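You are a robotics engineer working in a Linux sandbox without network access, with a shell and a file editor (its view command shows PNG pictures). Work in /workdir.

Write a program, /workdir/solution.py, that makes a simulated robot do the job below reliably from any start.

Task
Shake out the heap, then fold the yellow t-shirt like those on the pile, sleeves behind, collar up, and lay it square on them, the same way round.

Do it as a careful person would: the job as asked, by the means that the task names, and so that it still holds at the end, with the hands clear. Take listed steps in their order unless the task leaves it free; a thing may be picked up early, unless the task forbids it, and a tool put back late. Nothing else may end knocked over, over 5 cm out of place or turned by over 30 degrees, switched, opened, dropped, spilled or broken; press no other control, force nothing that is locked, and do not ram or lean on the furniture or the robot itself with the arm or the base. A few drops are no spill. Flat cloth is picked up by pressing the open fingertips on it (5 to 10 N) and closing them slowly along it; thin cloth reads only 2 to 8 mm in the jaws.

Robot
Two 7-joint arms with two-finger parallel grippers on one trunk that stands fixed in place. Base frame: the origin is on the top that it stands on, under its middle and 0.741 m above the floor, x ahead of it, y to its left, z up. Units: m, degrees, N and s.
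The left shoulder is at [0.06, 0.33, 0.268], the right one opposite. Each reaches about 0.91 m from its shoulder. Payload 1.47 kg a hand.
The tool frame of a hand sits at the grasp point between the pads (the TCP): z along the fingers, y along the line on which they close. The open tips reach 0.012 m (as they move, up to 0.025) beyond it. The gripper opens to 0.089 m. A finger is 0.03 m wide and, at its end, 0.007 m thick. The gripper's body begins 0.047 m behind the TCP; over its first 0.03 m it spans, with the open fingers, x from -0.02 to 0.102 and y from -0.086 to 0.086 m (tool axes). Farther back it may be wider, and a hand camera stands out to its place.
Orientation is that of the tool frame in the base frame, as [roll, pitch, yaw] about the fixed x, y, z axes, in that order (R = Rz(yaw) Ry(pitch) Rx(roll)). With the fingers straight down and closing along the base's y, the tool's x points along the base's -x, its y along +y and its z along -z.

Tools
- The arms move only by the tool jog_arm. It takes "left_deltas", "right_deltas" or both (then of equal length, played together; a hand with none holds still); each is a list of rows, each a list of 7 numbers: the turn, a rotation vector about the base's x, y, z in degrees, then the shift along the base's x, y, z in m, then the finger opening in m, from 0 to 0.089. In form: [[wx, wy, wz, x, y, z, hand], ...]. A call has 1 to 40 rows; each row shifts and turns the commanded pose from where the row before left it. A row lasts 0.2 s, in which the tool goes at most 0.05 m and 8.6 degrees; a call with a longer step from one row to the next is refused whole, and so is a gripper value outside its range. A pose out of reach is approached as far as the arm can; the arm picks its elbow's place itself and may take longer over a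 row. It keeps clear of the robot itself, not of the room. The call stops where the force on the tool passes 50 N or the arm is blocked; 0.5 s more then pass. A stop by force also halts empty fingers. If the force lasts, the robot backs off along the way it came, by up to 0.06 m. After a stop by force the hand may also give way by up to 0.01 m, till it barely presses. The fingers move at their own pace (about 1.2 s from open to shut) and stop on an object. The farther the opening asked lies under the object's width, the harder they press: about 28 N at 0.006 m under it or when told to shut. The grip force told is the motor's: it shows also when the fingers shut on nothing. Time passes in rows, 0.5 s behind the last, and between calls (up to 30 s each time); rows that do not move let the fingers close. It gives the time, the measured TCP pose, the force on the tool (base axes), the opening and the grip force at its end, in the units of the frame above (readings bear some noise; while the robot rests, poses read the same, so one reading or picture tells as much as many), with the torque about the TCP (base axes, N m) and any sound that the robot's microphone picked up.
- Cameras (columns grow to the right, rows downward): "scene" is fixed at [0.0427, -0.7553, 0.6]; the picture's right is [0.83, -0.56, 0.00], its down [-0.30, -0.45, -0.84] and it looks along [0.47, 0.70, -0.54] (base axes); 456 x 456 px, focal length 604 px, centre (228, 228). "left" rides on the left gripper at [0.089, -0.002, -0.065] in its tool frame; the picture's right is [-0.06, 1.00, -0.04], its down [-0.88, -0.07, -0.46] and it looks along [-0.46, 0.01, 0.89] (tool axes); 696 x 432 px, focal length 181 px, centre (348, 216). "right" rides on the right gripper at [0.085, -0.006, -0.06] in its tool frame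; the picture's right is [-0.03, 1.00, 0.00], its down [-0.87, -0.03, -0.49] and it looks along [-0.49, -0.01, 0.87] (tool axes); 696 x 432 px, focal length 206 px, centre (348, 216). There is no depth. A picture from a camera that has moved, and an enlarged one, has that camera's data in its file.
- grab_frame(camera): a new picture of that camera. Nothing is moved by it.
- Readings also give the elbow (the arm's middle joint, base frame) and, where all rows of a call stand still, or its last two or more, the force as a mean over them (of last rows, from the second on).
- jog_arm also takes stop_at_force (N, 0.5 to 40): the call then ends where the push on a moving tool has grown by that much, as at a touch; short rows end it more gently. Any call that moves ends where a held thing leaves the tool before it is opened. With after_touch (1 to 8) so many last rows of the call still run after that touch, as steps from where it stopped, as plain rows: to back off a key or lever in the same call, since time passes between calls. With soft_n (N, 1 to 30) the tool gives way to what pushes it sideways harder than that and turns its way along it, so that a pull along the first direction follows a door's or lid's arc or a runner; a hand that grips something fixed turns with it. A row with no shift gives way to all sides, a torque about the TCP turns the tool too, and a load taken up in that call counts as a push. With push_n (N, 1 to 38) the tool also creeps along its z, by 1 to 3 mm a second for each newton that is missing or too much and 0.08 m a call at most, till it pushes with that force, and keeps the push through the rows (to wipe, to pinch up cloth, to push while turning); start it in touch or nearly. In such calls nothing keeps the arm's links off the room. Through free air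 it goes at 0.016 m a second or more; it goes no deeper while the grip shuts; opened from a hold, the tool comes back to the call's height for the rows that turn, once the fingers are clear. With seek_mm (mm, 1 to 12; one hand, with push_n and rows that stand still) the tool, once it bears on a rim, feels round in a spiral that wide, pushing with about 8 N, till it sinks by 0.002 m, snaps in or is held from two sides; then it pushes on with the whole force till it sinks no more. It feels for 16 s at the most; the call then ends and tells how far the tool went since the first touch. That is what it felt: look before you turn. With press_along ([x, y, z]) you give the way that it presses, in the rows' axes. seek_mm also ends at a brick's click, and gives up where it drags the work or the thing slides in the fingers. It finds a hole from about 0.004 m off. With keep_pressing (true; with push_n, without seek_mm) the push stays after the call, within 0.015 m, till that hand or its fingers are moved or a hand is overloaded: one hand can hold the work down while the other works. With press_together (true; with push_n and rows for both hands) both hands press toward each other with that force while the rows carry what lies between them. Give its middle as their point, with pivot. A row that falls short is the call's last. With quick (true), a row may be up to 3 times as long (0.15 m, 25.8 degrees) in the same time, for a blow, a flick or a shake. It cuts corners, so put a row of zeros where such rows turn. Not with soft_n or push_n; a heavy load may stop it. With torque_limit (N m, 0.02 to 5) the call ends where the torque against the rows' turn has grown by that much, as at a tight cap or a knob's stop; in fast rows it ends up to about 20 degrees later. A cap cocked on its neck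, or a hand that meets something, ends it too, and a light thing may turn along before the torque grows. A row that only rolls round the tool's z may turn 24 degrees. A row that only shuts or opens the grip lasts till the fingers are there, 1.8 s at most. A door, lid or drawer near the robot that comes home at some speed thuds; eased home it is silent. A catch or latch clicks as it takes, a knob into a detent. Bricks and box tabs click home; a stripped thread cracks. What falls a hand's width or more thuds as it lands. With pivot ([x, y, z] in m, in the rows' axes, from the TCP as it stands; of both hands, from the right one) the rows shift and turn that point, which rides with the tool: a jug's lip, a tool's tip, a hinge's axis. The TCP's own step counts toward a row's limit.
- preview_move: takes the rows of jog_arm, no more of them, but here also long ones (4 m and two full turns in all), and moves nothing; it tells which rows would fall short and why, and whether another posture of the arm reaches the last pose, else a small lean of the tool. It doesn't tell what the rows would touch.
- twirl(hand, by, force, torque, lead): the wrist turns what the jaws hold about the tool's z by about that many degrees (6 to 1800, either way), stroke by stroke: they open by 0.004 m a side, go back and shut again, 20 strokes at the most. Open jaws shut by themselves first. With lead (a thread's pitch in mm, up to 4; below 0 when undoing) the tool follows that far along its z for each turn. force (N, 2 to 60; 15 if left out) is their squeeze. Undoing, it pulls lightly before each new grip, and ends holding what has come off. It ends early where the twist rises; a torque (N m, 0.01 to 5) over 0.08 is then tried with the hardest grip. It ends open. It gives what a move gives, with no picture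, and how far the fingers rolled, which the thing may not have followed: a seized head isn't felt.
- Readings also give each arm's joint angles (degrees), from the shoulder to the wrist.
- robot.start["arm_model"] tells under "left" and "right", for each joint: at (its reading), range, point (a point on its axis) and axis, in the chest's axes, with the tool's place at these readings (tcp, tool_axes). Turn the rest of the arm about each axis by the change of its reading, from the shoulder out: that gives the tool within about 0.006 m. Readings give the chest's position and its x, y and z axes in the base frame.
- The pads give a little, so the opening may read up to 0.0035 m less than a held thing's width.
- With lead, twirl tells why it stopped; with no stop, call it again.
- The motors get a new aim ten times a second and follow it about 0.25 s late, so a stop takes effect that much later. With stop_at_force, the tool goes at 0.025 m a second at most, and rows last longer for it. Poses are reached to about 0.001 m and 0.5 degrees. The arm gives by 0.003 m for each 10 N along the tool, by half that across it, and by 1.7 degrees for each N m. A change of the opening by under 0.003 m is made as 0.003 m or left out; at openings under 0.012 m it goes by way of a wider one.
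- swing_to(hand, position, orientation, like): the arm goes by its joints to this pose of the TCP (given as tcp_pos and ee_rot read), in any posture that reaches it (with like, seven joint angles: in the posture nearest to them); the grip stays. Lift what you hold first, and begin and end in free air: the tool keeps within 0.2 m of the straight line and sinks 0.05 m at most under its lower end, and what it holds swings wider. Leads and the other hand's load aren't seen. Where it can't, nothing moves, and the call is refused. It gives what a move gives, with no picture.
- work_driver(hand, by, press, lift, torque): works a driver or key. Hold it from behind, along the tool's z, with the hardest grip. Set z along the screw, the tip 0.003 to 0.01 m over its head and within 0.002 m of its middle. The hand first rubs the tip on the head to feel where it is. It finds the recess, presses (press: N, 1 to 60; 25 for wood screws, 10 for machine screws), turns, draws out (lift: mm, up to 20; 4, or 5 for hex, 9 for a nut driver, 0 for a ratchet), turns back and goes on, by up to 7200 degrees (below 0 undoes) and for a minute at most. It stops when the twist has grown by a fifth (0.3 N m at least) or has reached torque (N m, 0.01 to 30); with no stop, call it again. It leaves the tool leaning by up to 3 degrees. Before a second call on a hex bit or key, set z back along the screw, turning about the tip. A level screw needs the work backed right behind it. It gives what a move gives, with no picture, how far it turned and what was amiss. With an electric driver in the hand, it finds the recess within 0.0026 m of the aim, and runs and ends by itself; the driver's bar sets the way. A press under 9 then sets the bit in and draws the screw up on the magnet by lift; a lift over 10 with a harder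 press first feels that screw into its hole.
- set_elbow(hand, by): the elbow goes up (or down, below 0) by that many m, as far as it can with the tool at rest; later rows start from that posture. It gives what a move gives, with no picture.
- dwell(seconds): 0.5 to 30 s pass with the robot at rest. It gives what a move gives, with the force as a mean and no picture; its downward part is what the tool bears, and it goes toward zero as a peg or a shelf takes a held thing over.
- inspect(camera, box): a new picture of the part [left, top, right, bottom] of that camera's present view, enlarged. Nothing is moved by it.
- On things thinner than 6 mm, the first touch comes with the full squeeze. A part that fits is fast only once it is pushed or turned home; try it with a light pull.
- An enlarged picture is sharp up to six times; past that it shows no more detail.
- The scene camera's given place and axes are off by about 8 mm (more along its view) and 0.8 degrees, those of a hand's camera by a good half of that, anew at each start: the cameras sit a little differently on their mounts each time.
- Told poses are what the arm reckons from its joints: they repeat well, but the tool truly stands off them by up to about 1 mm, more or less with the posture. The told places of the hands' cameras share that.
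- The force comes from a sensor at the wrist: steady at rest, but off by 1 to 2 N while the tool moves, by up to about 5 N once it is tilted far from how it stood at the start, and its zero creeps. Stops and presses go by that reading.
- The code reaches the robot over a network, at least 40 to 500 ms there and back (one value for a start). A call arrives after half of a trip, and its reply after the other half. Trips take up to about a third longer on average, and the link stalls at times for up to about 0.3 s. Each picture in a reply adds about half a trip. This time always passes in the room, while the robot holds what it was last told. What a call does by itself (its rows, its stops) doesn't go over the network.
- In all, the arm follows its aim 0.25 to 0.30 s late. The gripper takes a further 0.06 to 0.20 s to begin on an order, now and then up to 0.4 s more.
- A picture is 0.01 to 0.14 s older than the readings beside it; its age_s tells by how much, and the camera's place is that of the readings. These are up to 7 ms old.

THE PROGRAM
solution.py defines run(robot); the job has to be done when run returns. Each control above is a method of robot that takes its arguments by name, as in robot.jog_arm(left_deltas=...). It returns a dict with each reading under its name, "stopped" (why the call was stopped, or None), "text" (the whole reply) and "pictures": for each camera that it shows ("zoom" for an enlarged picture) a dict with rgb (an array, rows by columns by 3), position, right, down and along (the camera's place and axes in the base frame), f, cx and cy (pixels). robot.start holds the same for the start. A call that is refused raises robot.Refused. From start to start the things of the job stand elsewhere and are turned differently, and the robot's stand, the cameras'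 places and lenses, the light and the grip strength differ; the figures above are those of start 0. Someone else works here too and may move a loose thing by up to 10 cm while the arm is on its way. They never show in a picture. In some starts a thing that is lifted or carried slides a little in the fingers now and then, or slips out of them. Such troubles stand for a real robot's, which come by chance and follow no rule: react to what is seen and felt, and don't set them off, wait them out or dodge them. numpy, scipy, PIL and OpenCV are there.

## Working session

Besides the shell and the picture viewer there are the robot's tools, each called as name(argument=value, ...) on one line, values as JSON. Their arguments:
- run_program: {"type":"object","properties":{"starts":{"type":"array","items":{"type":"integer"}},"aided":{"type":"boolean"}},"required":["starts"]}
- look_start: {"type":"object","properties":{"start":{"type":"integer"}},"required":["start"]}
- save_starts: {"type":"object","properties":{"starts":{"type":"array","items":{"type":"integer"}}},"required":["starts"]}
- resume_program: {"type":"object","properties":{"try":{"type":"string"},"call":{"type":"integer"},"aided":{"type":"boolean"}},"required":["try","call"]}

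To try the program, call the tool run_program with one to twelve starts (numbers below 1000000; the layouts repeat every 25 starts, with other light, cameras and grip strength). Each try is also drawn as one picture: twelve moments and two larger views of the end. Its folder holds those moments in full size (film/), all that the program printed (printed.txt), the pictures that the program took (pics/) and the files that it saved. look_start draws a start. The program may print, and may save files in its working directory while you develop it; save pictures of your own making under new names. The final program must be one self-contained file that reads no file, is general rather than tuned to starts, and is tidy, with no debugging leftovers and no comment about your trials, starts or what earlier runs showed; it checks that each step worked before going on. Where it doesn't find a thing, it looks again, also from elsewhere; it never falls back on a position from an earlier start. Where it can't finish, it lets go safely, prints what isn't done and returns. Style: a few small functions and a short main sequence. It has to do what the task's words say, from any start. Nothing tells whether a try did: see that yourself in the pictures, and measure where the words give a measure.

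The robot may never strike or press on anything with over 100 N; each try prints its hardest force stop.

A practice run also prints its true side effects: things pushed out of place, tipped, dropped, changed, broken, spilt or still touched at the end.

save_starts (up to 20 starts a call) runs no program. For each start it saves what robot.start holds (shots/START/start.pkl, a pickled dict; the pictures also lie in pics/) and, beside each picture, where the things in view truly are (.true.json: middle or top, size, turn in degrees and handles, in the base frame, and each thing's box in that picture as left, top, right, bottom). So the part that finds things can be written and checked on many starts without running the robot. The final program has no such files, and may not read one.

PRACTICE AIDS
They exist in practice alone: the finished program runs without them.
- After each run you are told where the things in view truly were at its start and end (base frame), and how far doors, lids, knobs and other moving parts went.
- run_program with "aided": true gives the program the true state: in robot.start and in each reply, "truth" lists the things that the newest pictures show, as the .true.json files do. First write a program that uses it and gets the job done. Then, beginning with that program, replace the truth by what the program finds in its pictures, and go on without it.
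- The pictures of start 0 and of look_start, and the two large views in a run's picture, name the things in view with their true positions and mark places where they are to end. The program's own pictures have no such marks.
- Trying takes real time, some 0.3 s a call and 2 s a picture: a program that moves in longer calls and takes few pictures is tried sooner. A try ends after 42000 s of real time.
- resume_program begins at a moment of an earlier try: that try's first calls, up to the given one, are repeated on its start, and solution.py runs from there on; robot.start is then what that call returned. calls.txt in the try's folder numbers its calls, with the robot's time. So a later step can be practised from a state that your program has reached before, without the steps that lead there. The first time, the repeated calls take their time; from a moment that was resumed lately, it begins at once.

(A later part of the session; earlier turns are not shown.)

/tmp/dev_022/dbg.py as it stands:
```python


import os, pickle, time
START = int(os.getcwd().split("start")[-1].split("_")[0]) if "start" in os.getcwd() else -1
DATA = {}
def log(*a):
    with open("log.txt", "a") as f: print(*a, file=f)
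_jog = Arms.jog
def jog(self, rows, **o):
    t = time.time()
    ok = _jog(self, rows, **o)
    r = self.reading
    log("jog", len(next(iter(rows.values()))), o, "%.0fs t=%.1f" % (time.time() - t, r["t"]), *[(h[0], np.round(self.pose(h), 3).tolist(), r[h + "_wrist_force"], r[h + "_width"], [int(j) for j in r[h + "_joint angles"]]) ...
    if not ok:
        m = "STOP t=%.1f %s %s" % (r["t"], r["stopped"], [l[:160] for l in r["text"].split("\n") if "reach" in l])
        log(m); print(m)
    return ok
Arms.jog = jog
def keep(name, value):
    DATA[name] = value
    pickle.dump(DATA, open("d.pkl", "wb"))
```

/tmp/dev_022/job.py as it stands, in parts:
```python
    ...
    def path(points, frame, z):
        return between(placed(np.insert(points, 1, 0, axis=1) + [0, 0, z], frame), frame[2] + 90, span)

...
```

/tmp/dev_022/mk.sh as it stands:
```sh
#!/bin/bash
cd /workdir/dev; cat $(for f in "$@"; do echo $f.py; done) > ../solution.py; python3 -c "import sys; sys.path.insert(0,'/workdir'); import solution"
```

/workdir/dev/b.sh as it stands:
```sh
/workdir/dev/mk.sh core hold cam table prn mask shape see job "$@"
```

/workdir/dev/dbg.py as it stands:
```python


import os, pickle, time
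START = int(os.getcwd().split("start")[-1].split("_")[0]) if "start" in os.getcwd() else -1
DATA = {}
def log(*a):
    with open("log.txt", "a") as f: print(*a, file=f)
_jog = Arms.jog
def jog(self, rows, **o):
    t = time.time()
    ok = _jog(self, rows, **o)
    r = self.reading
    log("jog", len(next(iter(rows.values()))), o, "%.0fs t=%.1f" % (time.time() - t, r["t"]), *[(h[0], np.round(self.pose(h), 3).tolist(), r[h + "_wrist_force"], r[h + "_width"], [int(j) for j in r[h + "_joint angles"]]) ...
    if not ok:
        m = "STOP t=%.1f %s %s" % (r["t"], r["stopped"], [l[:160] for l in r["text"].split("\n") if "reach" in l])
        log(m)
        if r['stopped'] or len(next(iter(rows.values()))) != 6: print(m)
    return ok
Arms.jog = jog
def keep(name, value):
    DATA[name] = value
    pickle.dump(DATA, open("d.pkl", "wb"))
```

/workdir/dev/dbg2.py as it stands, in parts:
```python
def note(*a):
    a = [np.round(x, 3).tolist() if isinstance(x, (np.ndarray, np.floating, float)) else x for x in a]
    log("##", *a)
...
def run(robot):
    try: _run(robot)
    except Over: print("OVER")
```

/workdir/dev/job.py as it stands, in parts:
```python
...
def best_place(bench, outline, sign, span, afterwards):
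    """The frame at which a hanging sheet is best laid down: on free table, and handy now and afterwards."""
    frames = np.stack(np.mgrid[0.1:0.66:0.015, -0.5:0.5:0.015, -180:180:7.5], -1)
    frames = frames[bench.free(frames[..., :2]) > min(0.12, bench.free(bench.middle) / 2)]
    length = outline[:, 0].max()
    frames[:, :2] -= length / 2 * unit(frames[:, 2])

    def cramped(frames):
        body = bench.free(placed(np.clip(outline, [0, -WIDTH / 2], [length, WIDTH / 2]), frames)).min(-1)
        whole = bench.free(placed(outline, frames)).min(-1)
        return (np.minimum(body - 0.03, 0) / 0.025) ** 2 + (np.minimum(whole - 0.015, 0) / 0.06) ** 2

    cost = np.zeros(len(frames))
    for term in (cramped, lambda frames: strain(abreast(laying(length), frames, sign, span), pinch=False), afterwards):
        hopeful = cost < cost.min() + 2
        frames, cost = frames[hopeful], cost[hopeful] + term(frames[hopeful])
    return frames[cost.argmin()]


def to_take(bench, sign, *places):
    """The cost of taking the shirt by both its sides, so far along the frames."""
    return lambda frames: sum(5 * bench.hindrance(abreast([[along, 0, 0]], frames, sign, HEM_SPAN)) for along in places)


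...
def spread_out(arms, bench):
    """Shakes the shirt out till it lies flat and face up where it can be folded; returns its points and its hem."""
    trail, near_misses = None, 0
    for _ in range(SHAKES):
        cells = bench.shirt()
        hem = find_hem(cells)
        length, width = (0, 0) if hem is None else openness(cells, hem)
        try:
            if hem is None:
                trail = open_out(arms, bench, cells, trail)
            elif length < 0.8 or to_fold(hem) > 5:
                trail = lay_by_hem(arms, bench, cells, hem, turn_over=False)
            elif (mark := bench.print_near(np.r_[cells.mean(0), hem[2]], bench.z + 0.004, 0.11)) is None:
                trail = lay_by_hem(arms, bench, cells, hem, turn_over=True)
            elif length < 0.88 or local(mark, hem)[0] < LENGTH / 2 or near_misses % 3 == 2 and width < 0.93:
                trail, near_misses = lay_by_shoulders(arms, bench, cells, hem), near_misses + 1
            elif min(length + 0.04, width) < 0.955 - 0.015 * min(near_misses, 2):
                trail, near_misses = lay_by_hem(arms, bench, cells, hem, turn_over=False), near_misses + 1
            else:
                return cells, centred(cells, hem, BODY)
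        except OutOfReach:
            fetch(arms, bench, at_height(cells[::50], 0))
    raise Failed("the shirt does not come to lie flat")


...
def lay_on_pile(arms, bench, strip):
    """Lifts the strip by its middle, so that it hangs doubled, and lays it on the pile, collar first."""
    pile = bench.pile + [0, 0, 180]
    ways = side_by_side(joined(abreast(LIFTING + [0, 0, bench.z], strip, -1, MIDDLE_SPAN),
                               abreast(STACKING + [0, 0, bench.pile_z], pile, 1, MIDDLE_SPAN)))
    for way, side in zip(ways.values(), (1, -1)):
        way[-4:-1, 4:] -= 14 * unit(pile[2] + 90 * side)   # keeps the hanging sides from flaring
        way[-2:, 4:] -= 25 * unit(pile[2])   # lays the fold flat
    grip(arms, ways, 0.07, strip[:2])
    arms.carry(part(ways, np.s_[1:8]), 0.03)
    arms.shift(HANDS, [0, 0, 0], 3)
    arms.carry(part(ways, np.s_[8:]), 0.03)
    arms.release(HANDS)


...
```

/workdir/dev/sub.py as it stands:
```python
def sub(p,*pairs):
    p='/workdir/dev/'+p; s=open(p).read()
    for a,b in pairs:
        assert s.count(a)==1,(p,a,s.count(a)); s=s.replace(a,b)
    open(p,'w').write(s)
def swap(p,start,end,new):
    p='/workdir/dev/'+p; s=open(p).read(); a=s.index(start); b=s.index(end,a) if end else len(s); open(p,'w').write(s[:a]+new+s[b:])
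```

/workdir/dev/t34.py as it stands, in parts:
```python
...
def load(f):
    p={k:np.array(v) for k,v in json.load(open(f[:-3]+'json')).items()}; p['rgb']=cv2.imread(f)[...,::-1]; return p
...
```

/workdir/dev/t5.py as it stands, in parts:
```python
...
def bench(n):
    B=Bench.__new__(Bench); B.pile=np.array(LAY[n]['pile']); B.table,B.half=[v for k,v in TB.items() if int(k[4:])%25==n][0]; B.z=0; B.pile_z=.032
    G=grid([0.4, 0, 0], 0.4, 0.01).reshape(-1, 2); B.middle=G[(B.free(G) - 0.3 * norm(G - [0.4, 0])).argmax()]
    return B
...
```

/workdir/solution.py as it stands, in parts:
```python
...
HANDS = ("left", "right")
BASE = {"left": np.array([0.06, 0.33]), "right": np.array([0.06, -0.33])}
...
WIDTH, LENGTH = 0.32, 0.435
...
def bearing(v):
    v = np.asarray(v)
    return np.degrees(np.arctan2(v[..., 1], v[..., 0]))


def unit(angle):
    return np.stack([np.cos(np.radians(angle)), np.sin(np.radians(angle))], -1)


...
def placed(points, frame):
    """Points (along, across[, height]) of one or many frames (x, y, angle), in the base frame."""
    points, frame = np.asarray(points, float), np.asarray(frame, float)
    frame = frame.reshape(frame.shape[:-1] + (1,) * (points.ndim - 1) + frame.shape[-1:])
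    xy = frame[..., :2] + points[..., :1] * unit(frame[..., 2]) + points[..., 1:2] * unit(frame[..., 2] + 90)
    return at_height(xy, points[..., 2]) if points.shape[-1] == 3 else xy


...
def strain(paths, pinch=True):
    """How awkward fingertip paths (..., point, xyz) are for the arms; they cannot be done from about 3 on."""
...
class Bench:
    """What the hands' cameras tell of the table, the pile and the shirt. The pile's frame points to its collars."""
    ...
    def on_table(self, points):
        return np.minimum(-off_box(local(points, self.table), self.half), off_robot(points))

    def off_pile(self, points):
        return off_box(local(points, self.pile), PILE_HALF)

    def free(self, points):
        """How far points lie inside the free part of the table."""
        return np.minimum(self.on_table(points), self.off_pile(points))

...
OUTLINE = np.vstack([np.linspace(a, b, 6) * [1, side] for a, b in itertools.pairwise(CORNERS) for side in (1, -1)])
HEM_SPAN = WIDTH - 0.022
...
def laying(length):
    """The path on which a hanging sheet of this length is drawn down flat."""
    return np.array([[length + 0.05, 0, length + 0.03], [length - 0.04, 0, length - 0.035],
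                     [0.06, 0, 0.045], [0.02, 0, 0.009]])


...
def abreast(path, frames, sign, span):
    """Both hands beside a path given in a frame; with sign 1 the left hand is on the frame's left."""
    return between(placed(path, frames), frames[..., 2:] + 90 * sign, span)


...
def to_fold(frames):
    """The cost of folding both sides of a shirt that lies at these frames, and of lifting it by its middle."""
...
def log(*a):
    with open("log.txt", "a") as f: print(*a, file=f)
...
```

View /workdir/runs/056_start766/film.png

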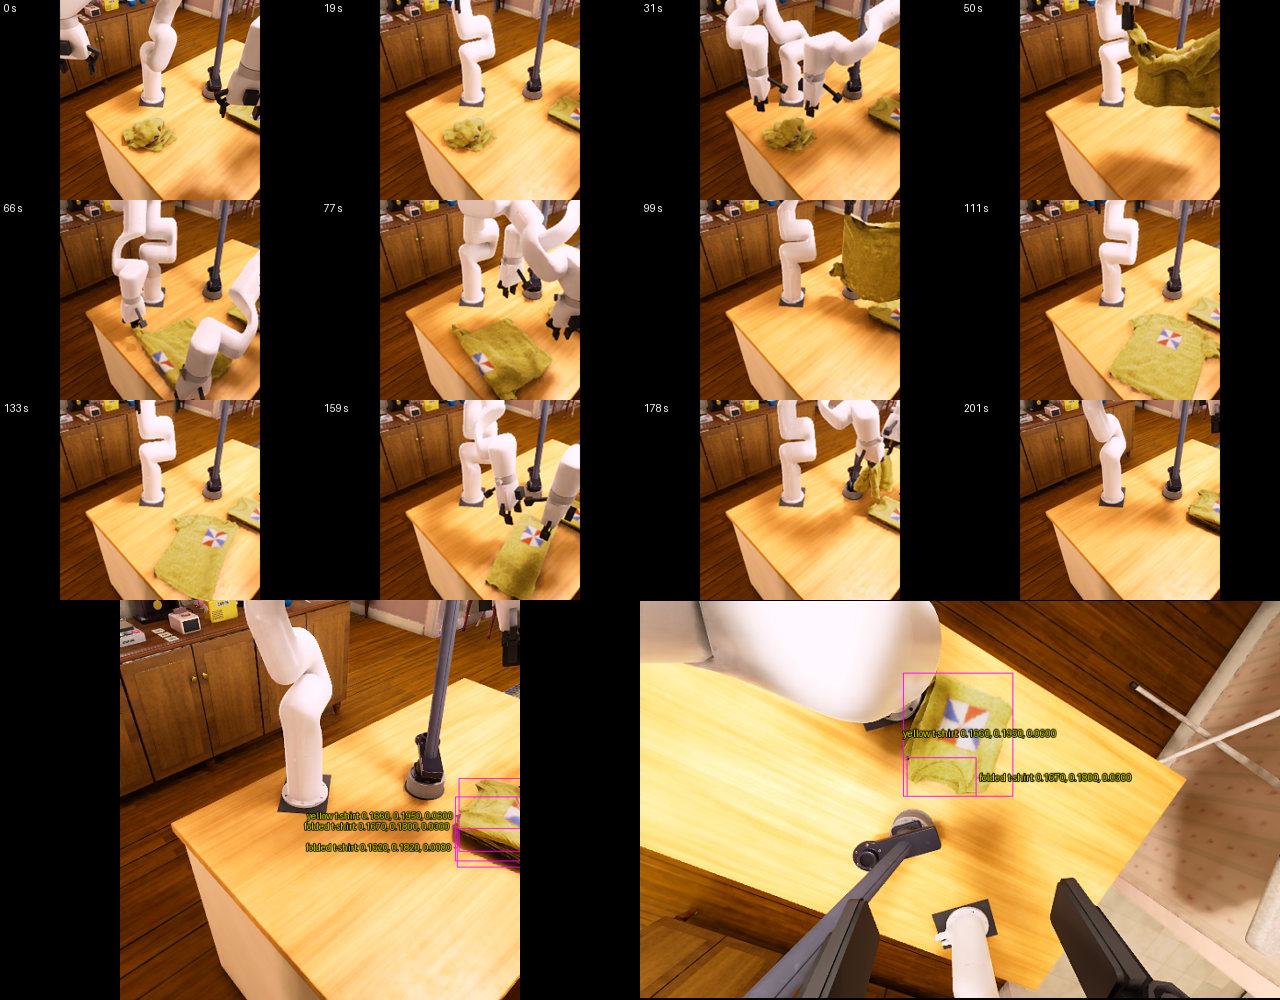

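```bash
cd /workdir; cat > /tmp/t.py <<'E'
import sys; sys.path.insert(0,'/workdir')
import os; os.chdir('/tmp')
from solution import *
import glob,pickle
np.set_printoptions(suppress=True,precision=3)
for d in sorted(glob.glob('/workdir/runs/0[45]*')):
    if not d[-3:].isdigit() or int(d[-3:])%25!=7 or not os.path.exists(d+'/log.txt'): continue
    L=[l for l in open(d+'/log.txt') if l.startswith('## best_place to_fold')]; print(d[-12:],L[:1],open(d+'/printed.txt').read()[:150])
B=Bench.__new__(Bench); vars(B).update(pickle.load(open('/workdir/runs/056_start732/d.pkl','rb'))['bench'])
frames = np.stack(np.mgrid[0.1:0.66:0.015, -0.5:0.5:0.015, -180:180:7.5], -1); frames=frames[B.free(frames[...,:2])>.12]; frames[:,:2]-=LENGTH/2*unit(frames[:,2])
body = B.free(placed(np.clip(OUTLINE, [0, -WIDTH / 2], [LENGTH, WIDTH / 2]), frames)).min(-1); whole = B.free(placed(OUTLINE, frames)).min(-1)
c=(np.minimum(body - 0.03, 0) / 0.025) ** 2 + (np.minimum(whole - 0.015, 0) / 0.06) ** 2
k=c<10; frames,c,body,whole=frames[k],c[k],body[k],whole[k]; s=strain(abreast(laying(LENGTH),frames,-1,HEM_SPAN),pinch=False); f=to_fold(frames)
print(c.min(),B.table,B.half)
for i in np.argsort(c+s+f)[:8]: print(frames[i],'body %.3f whole %.3f c %.1f s %.1f f %.1f'%(body[i],whole[i],c[i],s[i],f[i]),'edge %.3f pile %.3f'%(B.on_table(placed(OUTLINE,frames[i])).min(),B.off_pile(placed(OUTLINE,frames[i])).min()))
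E
python3 /tmp/t.py
```

```text
047_start557 ['## best_place to_fold [0.618, -0.245, -180.0] -1 room [0.022, 0.079, 0.18, 0.184]\n'] [0.0047, 0.0047] [0.0044, 0.0047] [0.0084, 0.0068] STOP t=182.2 None ['right hand out of reach, approached as far as the arm can: row 5 (row 5: the ar
049_start582 [] Traceback (most recent call last):
  File "<frozen runpy>", line 203, in _run_module_as_main
  File "<frozen runpy>", line 88, in _run_code
  File "/o
050_start582 ['## best_place to_fold [0.618, -0.245, -180.0] -1 room [0.022, 0.079, 0.18, 0.184]\n'] [0.0071, 0.0069]
end t=297 ([-0.0, -0.008], -1.7, 0.029) [-0.123 -0.12 ] [0.115 0.11 ]

054_start732 ['## best_place to_fold [0.633, -0.245, -180.0] -1 room [0.018, 0.088, 0.183, 0.184]\n'] FAILED t=110 the hands do not get down to the cloth
FAILED t=192 the hands do not get down to the cloth
end t=463 ([0.007, 0.003], -0.6, 0.038) [-0.12
056_start732 ['## best_place to_fold [0.648, -0.038, -142.5] -1 room [0.027, 0.072, 0.16, 0.162]\n'] OVER

0.0 [  0.265  -0.083 137.245] [0.49  0.393]
[  0.569  -0.429 135.   ] body -0.002 whole -0.002 c 1.7 s 1.1 f 2.1 edge 0.025 pile -0.002
[  0.618  -0.392 142.5  ] body -0.005 whole -0.005 c 2.1 s 0.7 f 2.4 edge 0.006 pile -0.005
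[  0.633  -0.377 142.5  ] body -0.009 whole -0.009 c 2.7 s 0.7 f 2.2 edge 0.005 pile -0.009
[  0.517  -0.448 127.5  ] body -0.007 whole -0.007 c 2.3 s 1.1 f 2.2 edge 0.010 pile -0.007
[  0.693  -0.317 142.5  ] body -0.009 whole -0.009 c 2.6 s 1.1 f 2.1 edge 0.002 pile -0.009
[  0.738  -0.249 150.   ] body -0.012 whole -0.012 c 3.0 s 0.5 f 2.2 edge -0.006 pile -0.012
[  0.603  -0.407 142.5  ] body -0.004 whole -0.004 c 2.0 s 1.1 f 2.8 edge 0.007 pile -0.004
[  0.554  -0.429 135.   ] body -0.011 whole -0.011 c 2.9 s 0.8 f 2.3 edge 0.020 pile -0.011
```

```bash
cd /workdir; cat > /tmp/e.py <<'E'
import sys; sys.path.insert(0,'/workdir/dev')
from sub import *
sub('job.py',("hopeful = cost < cost.min() + 2","hopeful = cost < cost.min() + 4"),
("""    trail, near_misses = None, 0
""","""    trail, near_misses = None, 0
    awkward = to_fold(best_place(bench, OUTLINE, -1, HEM_SPAN, to_fold)) + 3
"""),("to_fold(hem) > 5","to_fold(hem) > awkward"),
("""    pile = bench.pile + [0, 0, 180]
""","""    pile = bench.pile + [0, 0, 180]
    for foot in BASE.values():
        if bench.off_pile(foot) < 0.1:
            pile[:2] += 0.006 * unit(bearing(pile[:2] - foot))
"""))
E
python3 /tmp/e.py; dev/b.sh; cat > dev/t35.py <<'E'
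import sys,glob,re,pickle,time,resource; sys.path.insert(0,'/workdir')
import os; os.chdir('/tmp')
from solution import *
done={}
for d in sorted(glob.glob('/workdir/runs/0[4-9]*/d.pkl'))[::-1]:
    d=d[:-6]
    if not d[-3:].isdigit() or d[-8:-3]!='start': continue
    n=int(d[-3:])%25; D=pickle.load(open(d+'/d.pkl','rb')).get('bench')
    if n in done or not D or 'half' not in D: continue
    B=Bench.__new__(Bench); vars(B).update(D); t=time.time()
    O=np.vstack([np.clip(OUTLINE,[0,-.17],[.3,.17]),[[0,.22],[0,-.22]]]); F=best_place(B,O,-1,.42,to_take(B,1,.275)); G=best_place(B,OUTLINE,-1,.298,to_fold)
    f=lambda v:np.round(v*[1000,1000,1]).astype(int).tolist()
    J=G+np.random.default_rng(0).normal(size=(200,3))*[.007,.007,2]
    done[n]=1; print(n,f(F),'%.1f'%to_take(B,1,.275)(F),f(G),'edge %.0f pile %.0f'%(1000*B.on_table(placed([[0,.16],[0,-.16]],G)).min(),1000*B.off_pile(placed(OUTLINE,G)).min()),'f %.1f rej %.2f'%(to_fold(G),(to_fold(J)>to_fold(G)+3).mean()),'%.0fs'%(time.time()-t))
print(resource.getrusage(0).ru_maxrss)
E
python3 dev/t35.py
```

```text
22 [442, -339, 112] 0.1 [588, -264, 150] edge 45 pile 6 f 2.0 rej 0.00 7s
19 [435, -274, 98] 0.0 [648, 67, -142] edge 26 pile 10 f 2.0 rej 0.00 4s
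18 [460, -300, 120] 0.2 [588, -332, 142] edge 25 pile 27 f 2.0 rej 0.00 3s
16 [476, -274, 128] 0.3 [586, -148, 158] edge 11 pile 7 f 2.0 rej 0.00 3s
15 [450, -259, 98] 0.0 [618, -264, 150] edge 89 pile 32 f 2.0 rej 0.00 6s
12 [439, -285, 105] 0.0 [554, -354, 135] edge 24 pile 23 f 2.0 rej 0.00 4s
10 [460, -300, 120] 0.2 [588, -332, 142] edge 32 pile 27 f 2.0 rej 0.00 4s
9 [435, -274, 98] 0.0 [603, -294, 150] edge 86 pile 29 f 2.0 rej 0.00 6s
5 [442, -324, 112] 0.1 [599, -324, 135] edge -4 pile -4 f 2.0 rej 0.00 3s
4 [442, -324, 112] 0.1 [539, -369, 135] edge -6 pile -2 f 2.1 rej 0.00 2s
1 [439, -285, 105] 0.0 [554, -339, 135] edge 17 pile 16 f 2.0 rej 0.00 3s
7 [424, -390, 105] 0.1 [569, -429, 135] edge 25 pile -2 f 2.1 rej 0.00 4s
2 [370, -275, 90] 0.0 [505, -166, 165] edge 66 pile 3 f 3.1 rej 0.01 3s
20 [439, -300, 105] 0.0 [661, -153, 172] edge 31 pile -7 f 2.0 rej 0.00 5s
17 [460, -300, 120] 0.2 [554, -384, 135] edge 39 pile 23 f 2.0 rej 0.00 4s
11 [450, -244, 98] 0.0 [631, -178, 158] edge 38 pile 33 f 2.0 rej 0.00 5s
0 [439, -285, 105] 0.0 [558, -287, 142] edge 22 pile 25 f 2.0 rej 0.00 3s
13 [454, -195, 105] 0.0 [633, 67, -142] edge 26 pile 70 f 2.0 rej 0.00 3s
6 [424, -390, 105] 0.1 [524, -369, 135] edge 21 pile 5 f 2.2 rej 0.00 4s
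3 [435, -214, 98] 0.0 [573, -234, 150] edge 23 pile 35 f 2.1 rej 0.00 4s
23 [457, -354, 112] 0.1 [569, -429, 135] edge 21 pile 16 f 2.1 rej 0.00 4s
21 [442, -339, 112] 0.1 [708, -249, 150] edge 34 pile 27 f 2.0 rej 0.00 4s
8 [442, -339, 112] 0.1 [569, -399, 135] edge 101 pile 19 f 2.0 rej 0.00 4s
852908
```

```bash
cd /workdir; cat > /tmp/e.py <<'E'
import sys; sys.path.insert(0,'/workdir/dev')
from sub import *
sub('job.py',("""        hopeful = cost < cost.min() + 4
        frames, cost = frames[hopeful], cost[hopeful] + term(frames[hopeful])
""","""        cost += np.concatenate([term(frames[first:first + 1000]) for first in range(0, len(frames), 1000)])
        hopeful = cost < cost.min() + 4
        frames, cost = frames[hopeful], cost[hopeful]
"""))
E
python3 /tmp/e.py; dev/b.sh; python3 dev/t35.py | tail -4; python3 dev/smoke.py 047_start552 | tail -1; cp solution.py dev/clean_057.py
```

```text
23 [457, -354, 112] 0.1 [569, -429, 135] edge 21 pile 16 f 2.1 rej 0.00 3s
21 [442, -339, 112] 0.1 [708, -249, 150] edge 34 pile 27 f 2.0 rej 0.00 4s
8 [442, -339, 112] 0.1 [569, -399, 135] edge 101 pile 19 f 2.0 rej 0.00 4s
151252
smoke done [5]
```

look_start(start=14)

```text
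t: 0.0
left_tcp_pos: [0.3667, 0.5233, 0.2586]
left_ee_rot: [-180.0, 0.0, -180.0]
left_wrist_force: [0.0, 0.0, 0.1]
left_moment: [0.0, 0.0, 0.0]
left_width: 0.0887
left_gripper_force: 0.1
left_joint angles: [-56.2, -23.5, 20.8, 133.3, 8.8, 69.1, 139.9]
left_elbow: [0.0359, 0.26, 0.5561]
right_tcp_pos: [0.3854, 0.0696, 0.3111]
right_ee_rot: [180.0, 0.0, 180.0]
right_wrist_force: [0.0, -0.1, -0.1]
right_moment: [0.02, 0.01, 0.0]
right_width: 0.0887
right_gripper_force: 0.1
right_joint angles: [47.0, 7.1, 4.1, 94.7, -0.5, 78.2, -128.8]
right_elbow: [0.117, -0.2631, 0.5519]
chest position: [-0.0001, -0.0, 0.268]
chest axes: [[1.0, 0.0, 0.0], [0.0, 1.0, 0.0], [0.0, 0.0, 1.0]]
pictures: runs/057_start14/pics/000_scene.png, runs/057_start14/pics/000_right.png, runs/057_start14/pics/000_left.png
```

run_program(starts=[782,791,779,780,775,778,786,788,777,781,795,798])

```text
start 782: the program ran to its end; ended at 220 s after 160 calls; force stops 0; side effects: none; picture: runs/058_start782/film.png
truly, at the start (base frame, m): yellow t-shirt middle [0.558, -0.257, 0.025], its own corners (two of the hem, then the upper outer ends) [[0.5, -0.203, -0.005], [0.556, -0.25, -0.005], [0.52, -0.361, -0.005], [0.576, -0.165, -0.005]], the middle of its top edge [0.599, -0.334, -0.001], 21% lying open; folded t-shirt middle [0.323, 0.069, 0.025], turned 153.0 degrees; folded t-shirt middle [0.32, 0.069, 0.004], turned 150.0 degrees
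truly, at the end (base frame, m): yellow t-shirt middle [0.327, 0.076, 0.05], its own corners (two of the hem, then the upper outer ends) [[0.332, -0.027, 0.042], [0.229, 0.026, 0.041], [0.304, 0.033, 0.052], [0.296, 0.054, 0.065]], the middle of its top edge [0.277, -0.021, 0.037], 26% lying open

start 791: the program ran to its end; ended at 205 s after 156 calls; force stops 0; side effects: none; picture: runs/058_start791/film.png
truly, at the start (base frame, m): yellow t-shirt middle [0.344, -0.306, 0.03], its own corners (two of the hem, then the upper outer ends) [[0.276, -0.265, 0.0], [0.341, -0.299, 0.0], [0.329, -0.415, -0.001], [0.342, -0.212, -0.001]], the middle of its top edge [0.401, -0.372, 0.004], 21% lying open; folded t-shirt middle [0.167, 0.18, 0.03], turned 142.0 degrees
truly, at the end (base frame, m): yellow t-shirt middle [0.178, 0.184, 0.057], its own corners (two of the hem, then the upper outer ends) [[0.151, 0.075, 0.045], [0.08, 0.141, 0.055], [0.17, 0.148, 0.055], [0.114, 0.19, 0.066]], the middle of its top edge [0.12, 0.095, 0.046], 26% lying open

start 779: the program ran to its end; ended at 207 s after 150 calls; force stops 0; side effects: none; picture: runs/058_start779/film.png
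truly, at the start (base frame, m): yellow t-shirt middle [0.39, -0.269, 0.023], its own corners (two of the hem, then the upper outer ends) [[0.331, -0.215, -0.007], [0.388, -0.262, -0.007], [0.354, -0.373, -0.008], [0.407, -0.176, -0.008]], the middle of its top edge [0.432, -0.345, -0.004], 21% lying open; folded t-shirt middle [0.215, 0.068, 0.022], turned 102.0 degrees; folded t-shirt middle [0.219, 0.075, 0.001], turned 100.0 degrees
truly, at the end (base frame, m): yellow t-shirt middle [0.224, 0.073, 0.05], its own corners (two of the hem, then the upper outer ends) [[0.155, 0.021, 0.044], [0.129, 0.097, 0.05], [0.187, 0.05, 0.053], [0.174, 0.111, 0.057]], the middle of its top edge [0.119, 0.042, 0.034], 28% lying open

start 780: the program ran to its end; ended at 224 s after 153 calls; force stops 0; side effects: none; picture: runs/058_start780/film.png
truly, at the start (base frame, m): yellow t-shirt middle [0.397, -0.376, 0.024], its own corners (two of the hem, then the upper outer ends) [[0.338, -0.323, -0.006], [0.395, -0.368, -0.006], [0.362, -0.48, -0.006], [0.413, -0.283, -0.006]], the middle of its top edge [0.441, -0.451, -0.002], 20% lying open; folded t-shirt middle [0.252, 0.111, 0.024], turned 159.0 degrees; folded t-shirt middle [0.243, 0.117, 0.003], turned 157.0 degrees
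truly, at the end (base frame, m): yellow t-shirt middle [0.254, 0.121, 0.051], its own corners (two of the hem, then the upper outer ends) [[0.242, 0.039, 0.054], [0.194, 0.044, 0.051], [0.259, 0.069, 0.056], [0.188, 0.09, 0.064]], the middle of its top edge [0.221, 0.027, 0.038], 25% lying open

start 775: the program ran to its end; ended at 234 s after 148 calls; force stops 0; side effects: none; picture: runs/058_start775/film.png
truly, at the start (base frame, m): yellow t-shirt middle [0.414, -0.262, 0.031], its own corners (two of the hem, then the upper outer ends) [[0.353, -0.211, 0.0], [0.411, -0.255, 0.0], [0.382, -0.368, 0.0], [0.426, -0.169, 0.0]], the middle of its top edge [0.459, -0.336, 0.004], 20% lying open; folded t-shirt middle [0.213, 0.15, 0.03], turned 113.0 degrees; folded t-shirt middle [0.212, 0.159, 0.009], turned 110.0 degrees
truly, at the end (base frame, m): yellow t-shirt middle [0.219, 0.156, 0.055], its own corners (two of the hem, then the upper outer ends) [[0.155, 0.07, 0.046], [0.127, 0.156, 0.056], [0.177, 0.121, 0.054], [0.165, 0.174, 0.065]], the middle of its top edge [0.12, 0.105, 0.042], 27% lying open

start 778: the program ran to its end; ended at 1706 s after 841 calls; force stops 0; side effects: none; picture: runs/058_start778/film.png
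truly, at the start (base frame, m): yellow t-shirt middle [0.478, -0.181, 0.03], its own corners (two of the hem, then the upper outer ends) [[0.407, -0.146, 0.0], [0.474, -0.174, 0.0], [0.472, -0.291, -0.001], [0.468, -0.087, -0.001]], the middle of its top edge [0.54, -0.242, 0.004], 21% lying open
truly, at the end (base frame, m): yellow t-shirt middle [0.239, 0.198, 0.058], its own corners (two of the hem, then the upper outer ends) [[0.182, 0.135, 0.059], [0.151, 0.225, 0.051], [0.203, 0.159, 0.067], [0.179, 0.203, 0.069]], the middle of its top edge [0.157, 0.139, 0.046], 27% lying open

start 786: the program ran to its end; ended at 240 s after 144 calls; force stops 0; side effects: none; picture: runs/058_start786/film.png
truly, at the start (base frame, m): yellow t-shirt middle [0.522, -0.235, 0.023], its own corners (two of the hem, then the upper outer ends) [[0.468, -0.176, -0.007], [0.52, -0.227, -0.007], [0.477, -0.336, -0.008], [0.546, -0.144, -0.008]], the middle of its top edge [0.557, -0.314, -0.004], 21% lying open
truly, at the end (base frame, m): yellow t-shirt middle [0.232, 0.216, 0.051], its own corners (two of the hem, then the upper outer ends) [[0.207, 0.137, 0.045], [0.156, 0.169, 0.051], [0.232, 0.173, 0.054], [0.183, 0.21, 0.069]], the middle of its top edge [0.164, 0.139, 0.04], 27% lying open

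start 788: the program ran to its end; ended at 1827 s after 1074 calls; force stops 0; side effects: none; picture: runs/058_start788/film.png
truly, at the start (base frame, m): yellow t-shirt middle [0.421, -0.149, 0.027], its own corners (two of the hem, then the upper outer ends) [[0.354, -0.107, -0.003], [0.418, -0.143, -0.003], [0.404, -0.258, -0.004], [0.421, -0.055, -0.004]], the middle of its top edge [0.476, -0.216, 0.0], 21% lying open; folded t-shirt middle [0.256, 0.253, 0.026], turned 136.0 degrees; folded t-shirt middle [0.252, 0.255, 0.005], turned 133.0 degrees
truly, at the end (base frame, m): yellow t-shirt middle [0.513, -0.034, 0.001], its own corners (two of the hem, then the upper outer ends) [[0.441, -0.291, -0.003], [0.251, -0.058, 0.005], [0.438, 0.203, 0.0], [0.639, -0.079, -0.004]], the middle of its top edge [0.656, 0.087, -0.003], 90% lying open; folded t-shirt middle [0.256, 0.253, 0.026], turned 136.0 degrees; folded t-shirt middle [0.252, 0.255, 0.005], turned 133.0 degrees
The shirt is not folded and on the pile: the shirt does not come to lie flat

start 777: the program ran to its end; ended at 239 s after 150 calls; force stops 0; side effects: none; picture: runs/058_start777/film.png
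truly, at the start (base frame, m): yellow t-shirt middle [0.257, -0.275, 0.031], its own corners (two of the hem, then the upper outer ends) [[0.229, -0.201, 0.001], [0.258, -0.268, 0.001], [0.178, -0.352, 0.0], [0.314, -0.2, 0.0]], the middle of its top edge [0.261, -0.362, 0.005], 21% lying open; folded t-shirt middle [0.385, 0.188, 0.031], turned 115.0 degrees; folded t-shirt middle [0.384, 0.2, 0.009], turned 113.0 degrees
truly, at the end (base frame, m): yellow t-shirt middle [0.395, 0.193, 0.057], its own corners (two of the hem, then the upper outer ends) [[0.334, 0.117, 0.046], [0.303, 0.184, 0.051], [0.366, 0.181, 0.065], [0.314, 0.216, 0.073]], the middle of its top edge [0.289, 0.158, 0.043], 26% lying open

start 781: the program ran to its end; ended at 264 s after 145 calls; force stops 0; side effects: none; picture: runs/058_start781/film.png
truly, at the start (base frame, m): yellow t-shirt middle [0.31, -0.425, 0.024], its own corners (two of the hem, then the upper outer ends) [[0.307, -0.346, -0.007], [0.314, -0.418, -0.007], [0.21, -0.472, -0.007], [0.388, -0.371, -0.007]], the middle of its top edge [0.286, -0.508, -0.003], 21% lying open; folded t-shirt middle [0.44, 0.112, 0.023], turned 64.0 degrees; folded t-shirt middle [0.447, 0.114, 0.002], turned 61.0 degrees
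truly, at the end (base frame, m): yellow t-shirt middle [0.45, 0.107, 0.048], its own corners (two of the hem, then the upper outer ends) [[0.345, 0.098, 0.042], [0.382, 0.199, 0.044], [0.403, 0.093, 0.053], [0.4, 0.15, 0.057]], the middle of its top edge [0.36, 0.16, 0.035], 27% lying open

start 795: the program ran to its end; ended at 238 s after 151 calls; force stops 0; side effects: none; picture: runs/058_start795/film.png
truly, at the start (base frame, m): yellow t-shirt middle [0.368, -0.19, 0.027], its own corners (two of the hem, then the upper outer ends) [[0.379, -0.112, -0.004], [0.373, -0.184, -0.004], [0.262, -0.22, -0.004], [0.454, -0.151, -0.004]], the middle of its top edge [0.33, -0.268, 0.0], 20% lying open; folded t-shirt middle [0.483, 0.164, 0.026], turned 85.0 degrees; folded t-shirt middle [0.485, 0.178, 0.005], turned 82.0 degrees
truly, at the end (base frame, m): yellow t-shirt middle [0.493, 0.164, 0.05], its own corners (two of the hem, then the upper outer ends) [[0.405, 0.146, 0.051], [0.4, 0.223, 0.048], [0.447, 0.146, 0.048], [0.439, 0.2, 0.058]], the middle of its top edge [0.387, 0.17, 0.039], 26% lying open

start 798: the program ran to its end; ended at 245 s after 157 calls; force stops 0; side effects: none; picture: runs/058_start798/film.png
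truly, at the start (base frame, m): yellow t-shirt middle [0.58, -0.266, 0.026], its own corners (two of the hem, then the upper outer ends) [[0.521, -0.213, -0.004], [0.578, -0.258, -0.004], [0.546, -0.371, -0.005], [0.595, -0.173, -0.005]], the middle of its top edge [0.624, -0.341, -0.001], 20% lying open; folded t-shirt middle [0.337, 0.098, 0.025], turned 140.0 degrees; folded t-shirt middle [0.331, 0.1, 0.004], turned 137.0 degrees
truly, at the end (base frame, m): yellow t-shirt middle [0.343, 0.108, 0.052], its own corners (two of the hem, then the upper outer ends) [[0.317, 0.051, 0.047], [0.268, 0.063, 0.049], [0.339, 0.081, 0.051], [0.286, 0.102, 0.06]], the middle of its top edge [0.274, 0.03, 0.039], 27% lying open
```

```bash
cd /workdir; ls runs/058_start788/pics | wc -l; ls runs/058_start788/pics | grep png | sed -n 20,60p | tr '\n' ' '; sed -n 60,100p runs/058_start788/calls.txt | cut -c1-150
```

```text
742
031_left.png 032_right.png 033_zoom.png 034_zoom.png 036_left.png 037_right.png 038_zoom.png 039_zoom.png 042_left.png 043_right.png 044_zoom.png 045_zoom.png 046_zoom.png 047_zoom.png 048_zoom.png 050_zoom.png 082_left.png 083_right.png 084_zoom.png 085_zoom.png 086_zoom.png 087_zoom.png 1016_left.png 1017_right.png 1018_zoom.png 1019_zoom.png 1020_zoom.png 1021_zoom.png 1036_left.png 1037_right.png 1038_zoom.png 1039_zoom.png 1040_zoom.png 1041_zoom.png 1056_left.png 1057_right.png 1058_zoom.png 1059_zoom.png 1060_zoom.png 1061_zoom.png 1075_left.png 60 69.0 s jog_arm
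61 70.5 s jog_arm
62 72.8 s jog_arm
63 76.7 s jog_arm
64 78.0 s jog_arm
65 82.0 s jog_arm
66 84.7 s jog_arm
67 87.7 s jog_arm
68 87.8 s grab_frame
69 88.0 s grab_frame
70 88.3 s inspect
71 88.5 s inspect
72 89.0 s inspect
73 89.2 s inspect
74 94.2 s jog_arm
75 96.2 s swing_to
76 98.7 s jog_arm
77 101.1 s jog_arm
78 102.4 s jog_arm
79 103.9 s jog_arm
80 105.7 s jog_arm
81 110.4 s jog_arm
82 113.1 s jog_arm
83 116.4 s jog_arm
84 117.7 s jog_arm
85 122.7 s jog_arm
86 124.6 s jog_arm
87 127.5 s jog_arm
88 127.7 s grab_frame
89 128.0 s grab_frame
90 128.2 s inspect
91 128.5 s inspect
92 129.0 s inspect
93 129.2 s inspect
94 130.1 s inspect
95 130.3 s inspect
96 133.7 s jog_arm
97 135.4 s jog_arm
98 137.7 s jog_arm
99 139.0 s jog_arm
100 141.0 s jog_arm
```

View /workdir/runs/058_start788/film.png

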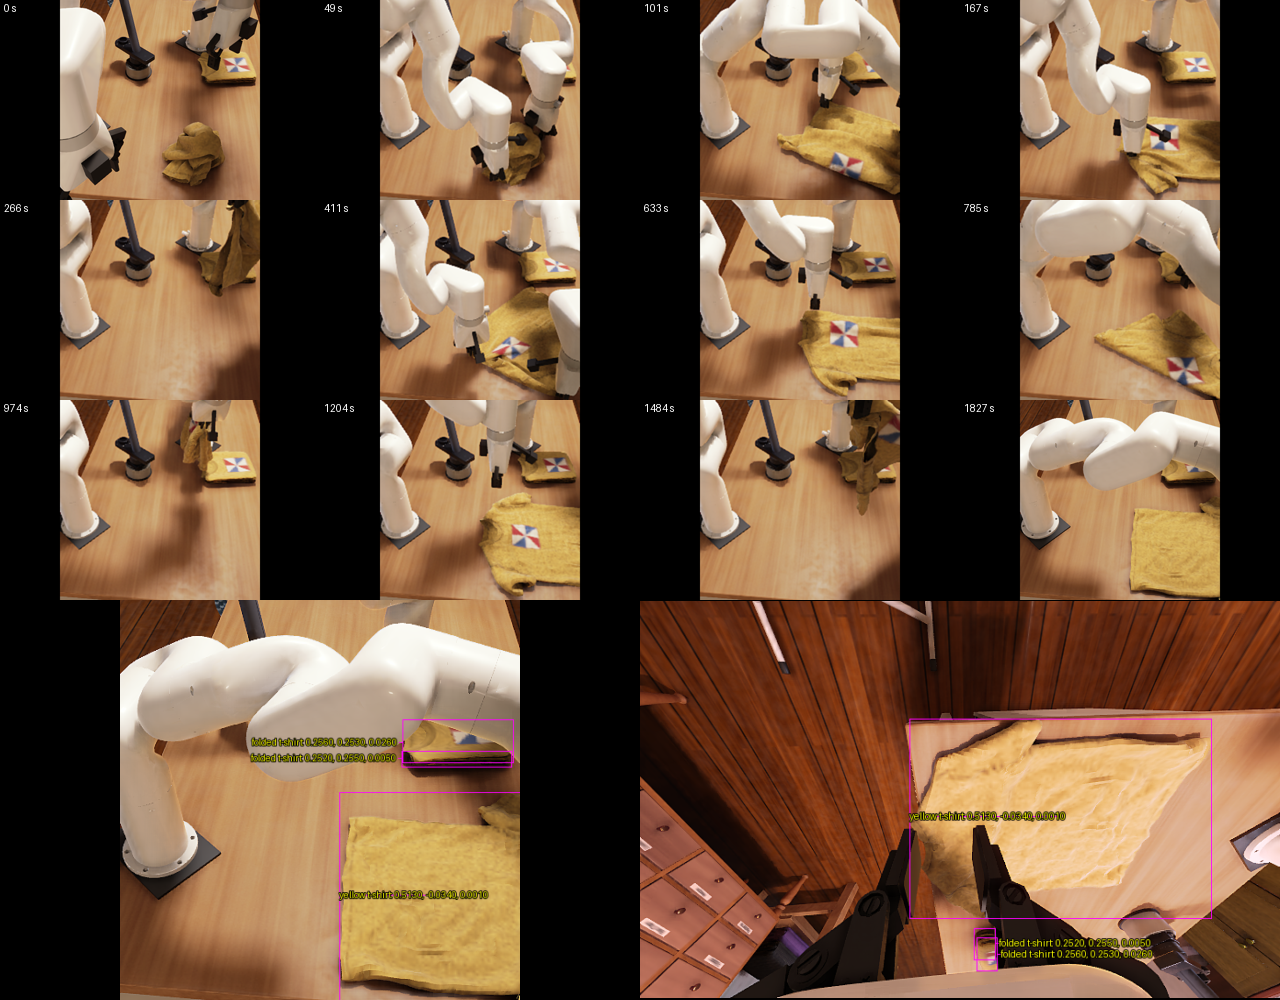

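```bash
cd /workdir; cat dev/smoke.py dev/w.py; cat runs/058_start788/pics/087_zoom.json; ls runs/058_start788/pics | grep png | sort -n | sed -n 36,64p | tr '\n' ' '
```

```text
# smoke.py run : runs solution.py on a stub robot, with perception canned from that run
import sys,os,glob,pickle,re; os.makedirs('/tmp/sm_start%s'%sys.argv[-1][-3:],exist_ok=True); os.chdir('/tmp/sm_start%s'%sys.argv[-1][-3:])
d=sorted(glob.glob(f'/workdir/runs/*{sys.argv[1]}'))[-1]; D=pickle.load(open(d+'/d.pkl','rb'))['bench']
looks=[]; 
for l in open(d+'/log.txt'):
    if re.match(r'## c\d\d',l): last=l[3:6]
    if l.startswith('## shirt'): looks.append(pickle.load(open(f'{d}/{last}.pkl','rb'))[4].astype(float))
src=open('/workdir/solution.py').read(); k=src.index('# ---------------------------------------------------------------- the bench')
exec(compile(src[:k],'/workdir/solution.py','exec'))
N=[0]
def find_cloth(p,points,h,r): return pickle.load(open(d+'/c00.pkl','rb'))[4]*1. if h>.025 else looks[N[0]%(len(looks)+1)%len(looks)]
def find_table(*a): return D['table'],D['half']
def find_print(p,h,a,r):
    m=np.r_[placed(PRINT_ON_PILE,D['pile']),D['pile'][2]%180]; z=.034+.033*(N[0]%(len(looks)+1)==len(looks))
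    if r<.5 and norm(a[:2]-m[:2])>.1: m,z=np.r_[placed([.06,0],a[:3]),a[2]],h
    m[:2]=on_level(p,project(p,at_height(m,z)),h); return m,.95
exec(compile('\n'*src[:k].count('\n')+src[k:],'/workdir/solution.py','exec'))
class R:
    class Refused(Exception): pass
    def __init__(s):
        s.start=pickle.load(open('/workdir/shots/0/start.pkl','rb')); s.r=dict(s.start,stopped=None,text=''); s.T0={h:s.T(h) for h in HANDS}
    def T(s,h): return np.array(s.r[h+'_tcp_pos']),Rotation.from_euler('xyz',s.r[h+'_ee_rot'],degrees=True)
    def jog_arm(s,**o):
        s.r=dict(s.r); held=any(s.r[h+'_width']<.01 for h in HANDS); assert len({len(v) for k,v in o.items() if 'deltas' in k})==1
        for h in HANDS:
            if h+'_deltas' not in o: continue
            p,r=s.T(h); q=3 if o.get('quick') else 1; assert 0<len(o[h+'_deltas'])<=40
            for w in o[h+'_deltas']:
                assert len(w)==7 and norm(w[:3])<=8.6*q and norm(w[3:6])<=.05*q and 0<=w[6]<=.089,w
                p=p+w[3:6]; r=Rotation.from_rotvec(w[:3],degrees=True)*r
            s.r.update({h+'_tcp_pos':p.tolist(),h+'_ee_rot':r.as_euler('xyz',degrees=True).tolist(),h+'_width':max(w[6],.004),h+'_wrist_force':[0,0,o.get('push_n',0)],h+'_joint angles':[0]*7})
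        N[0]+=held and not any(s.r[h+'_width']<.01 for h in HANDS)
        return s.r
    def swing_to(s,**o): return s.r
    def grab_frame(s,camera):
        p=dict(s.start['pictures'][camera])
        if camera in HANDS:
            (a,A),(b,B)=s.T0[camera],s.T(camera); Q=B*A.inv(); p.update({k:Q.apply(p[k]) for k in ('right','down','along')},position=b+Q.apply(p['position']-a))
        return dict(s.r,pictures={camera:p,'zoom':p},truth=[dict(name='yellow',centre=[0,0,0],corners=[[0,0,0]]*4,own_corners=[[0,0,0]]*4,neck=[0,0,0],top_z=0)])
    def inspect(s,camera,box): return s.grab_frame(camera)
run(R()); print('smoke done',N)
# w.py size cols run[:from[:to]]... : each accepted look in base axes (x up, y left) with the next pinch points and the step taken
import sys; sys.path.insert(0,'/workdir')
import os,pickle,glob,re; os.chdir('/tmp')
from solution import *
S,cols=int(sys.argv[1]),int(sys.argv[2]); ims=[]; H=.33
for a in sys.argv[3:]:
    r,*rest=a.split(':'); d=sorted(glob.glob(f'/workdir/runs/*{r}'))[-1]; looks=[]
    for l in open(d+'/log.txt'):
        if re.match(r'## c\d\d',l): last=l[3:6]
        elif l.startswith('## shirt'): looks.append([last,'',[]])
        elif l.startswith('jog'): jog=l
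        elif not looks: pass
        elif l.startswith('## pinch'): looks[-1][2]+=[(t[0],t[1][:2]) for t in eval('['+jog[jog.index(" ('"):].replace(") (","),(")+']')]; looks[-1][1]+=' '+''.join('%d,'%(w*1e4) for w in eval(l[l.index('['):l.index(']')+1]))[:-1]
        elif l.startswith('## find_hem'): looks[-1][1]+='' if 'None' in l else 'H'
        elif l.startswith('## step'): looks[-1][1]+='T' if 'True' in l else 'S' if 'shoul' in l else ' D' if 'fetch' in l else ''
        elif l.startswith('## FAILED'): looks[-1][1]+=' F'
    for c,label,picks in looks[slice(*map(int,rest),*[None]*(2-len(rest)))]:
        P,_,z,_,cells=pickle.load(open(f'{d}/{c}.pkl','rb')); F=np.r_[(cells.min(0)+cells.max(0))/2,0]; p=min(P,key=lambda p:norm(p['position'][:2]-F[:2]))
        col,seen=from_above(p,grid(F,H,2*H/(S-1)),z); im=np.clip(np.exp(col)-12,0,255).astype(np.uint8)[...,::-1].copy(); im[~seen]=60
        px=lambda q:np.clip(((local(q,F)+H)/2/H*(S-1)).round().astype(int),0,S-1); m=np.zeros((S,S),bool); ij=px(cells); m[ij[:,1],ij[:,0]]=1; im[grown(m,1)&~m]=(90,0,0)
        for h,q in picks[:2]: cv2.circle(im,tuple(px(np.array(q))),4,(255,0,0) if h=='l' else (0,0,255),2)
        im=np.ascontiguousarray(np.rot90(im[::-1])); cv2.putText(im,r[-3:]+c+label,(2,12),0,.42,(255,255,255)); ims.append(im)
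while len(ims)%cols: ims.append(0*ims[0])
cv2.imwrite('/tmp/a.png',np.vstack([np.hstack(ims[i:i+cols]) for i in range(0,len(ims),cols)]))
{"position": [0.4499, -0.2512, 0.658], "right": [0.1692, -0.9832, 0.069], "down": [-0.9658, -0.1514, 0.2107], "along": [-0.1967, -0.1023, -0.9752], "f": 358.8, "cx": 512.9, "cy": 345.7, "age_s": 0.043}082_left.png 083_right.png 084_zoom.png 085_zoom.png 086_zoom.png 087_zoom.png 107_left.png 108_right.png 109_zoom.png 110_zoom.png 111_zoom.png 112_zoom.png 113_zoom.png 115_zoom.png 127_left.png 128_right.png 129_zoom.png 130_zoom.png 131_zoom.png 132_zoom.png 144_left.png 145_right.png 147_zoom.png 148_zoom.png 149_zoom.png 150_zoom.png 166_left.png 167_right.png 168_zoom.png 
```

```bash
cd /workdir; cat > dev/rp.py <<'E'
# rp.py run nlooks : replays a clean run's pictures through its own solution.py with the debug logging
import sys,os,glob,pickle,re,json
d=sorted(glob.glob(f'/workdir/runs/*{sys.argv[1]}'))[-1]; os.chdir(d); NL=int(sys.argv[2])
if os.path.exists('log.txt'): os.remove('log.txt')
exec(compile(open(d+'/solution.py').read()+open('/workdir/dev/dbg.py').read()+open('/workdir/dev/dbg2.py').read(),'sol','exec'))
FILES=sorted(glob.glob('pics/*.png'),key=lambda f:int(f[5:].split('_')[0])); FILES=[f for f in FILES if not f.startswith('pics/000')]
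class R:
    class Refused(Exception): pass
    def __init__(s):
        s.start=pickle.load(open('/workdir/shots/0/start.pkl','rb')); s.r=dict(s.start,stopped=None,text=''); s.n=0
    def T(s,h): return np.array(s.r[h+'_tcp_pos']),Rotation.from_euler('xyz',s.r[h+'_ee_rot'],degrees=True)
    def jog_arm(s,**o):
        s.r=dict(s.r)
        for h in HANDS:
            if h+'_deltas' not in o: continue
            p,r=s.T(h)
            for w in o[h+'_deltas']: p=p+w[3:6]; r=Rotation.from_rotvec(w[:3],degrees=True)*r
            s.r.update({h+'_tcp_pos':p.tolist(),h+'_ee_rot':r.as_euler('xyz',degrees=True).tolist(),h+'_width':max(w[6],.004),h+'_wrist_force':[0,0,o.get('push_n',0)],h+'_joint angles':[0]*7})
        return s.r
    def swing_to(s,**o): return s.r
    def grab_frame(s,camera):
        if not FILES or s.n>NL: raise Over
        f=FILES.pop(0); s.n+=camera=='left'
        if camera not in f: print('out of step',f); raise Over
        p={k:np.array(v) for k,v in json.load(open(f[:-3]+'json')).items()}; p['rgb']=cv2.imread(f)[...,::-1]; note('file',f)
        return dict(s.r,pictures={camera:p})
    def inspect(s,camera,box): return s.grab_frame('zoom')
Bench.felt=lambda *a:None
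run(R())
E
python3 dev/rp.py 058_start788 22; grep -h "^## step\|^## find_hem\|^## best_place\|^## shirt\|FAILED\|^## print_near\|^## mount" runs/058_start788/log.txt | cut -c1-150 | head -40; python3 dev/w.py 222 8 058_start788
```

```text
end t=0 ([0.003, -0.0], 1.1, 0.036) [-0.126 -0.14 ] [0.113 0.098]
out of step pics/175_left.png
OVER
## print_near [0.294, 0.278, 46.832, 0.038] 0
## mount_errors 8 [[-0.001, 0.002, 0.001, 0.002, -0.002, -0.002], [0.001, 0.005, 0.004, -0.006, -0.009, 0.022]] 0.029
## best_place to_fold [0.633, 0.082, -142.5] -1 room [0.039, 0.099, 0.173, 0.174]
## print_near [0.295, 0.284, 226.354, 0.039] 0.029
## shirt [0.263, 0.254, 226.354] -0.005 0.029 None
## find_hem None
## step open_out {}
## best_place <lambda> [0.454, -0.195, 105.0] -1 room [0.043, 0.072, 0.134, 0.121]
## print_near [0.294, 0.283, 226.227, 0.041] 0.029
## shirt [0.263, 0.253, 226.227] -0.005 0.029 None
## find_hem [0.395, 0.051, 288.0] [[0.152, 0.156, 0.179], [-0.155, -0.157, -0.191]] [0.261, 0.261]
## step lay_by_hem {'turn_over': False}
## best_place to_fold [0.633, 0.082, -142.5] -1 room [0.039, 0.099, 0.173, 0.174]
## print_near [0.294, 0.283, 226.293, 0.041] 0.029
## shirt [0.263, 0.253, 226.293] -0.005 0.029 None
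## find_hem [0.635, 0.085, 219.0] [[0.158, 0.157, 0.156], [-0.16, -0.161, -0.158]] [0.41, 0.422]
## print_near [0.417, -0.093, 217.687, 0.011] 0.029
## step fold_side {}
## print_near [0.294, 0.282, 226.256, 0.041] 0.029
## shirt [0.263, 0.253, 226.256] -0.005 0.029 None
## step fold_side {}
## print_near [0.294, 0.283, 226.246, 0.042] 0.029
## shirt [0.263, 0.253, 226.246] -0.005 0.029 None
## step lay_on_pile {}
## print_near [0.292, 0.281, 227.332, 0.064] 0.029
```

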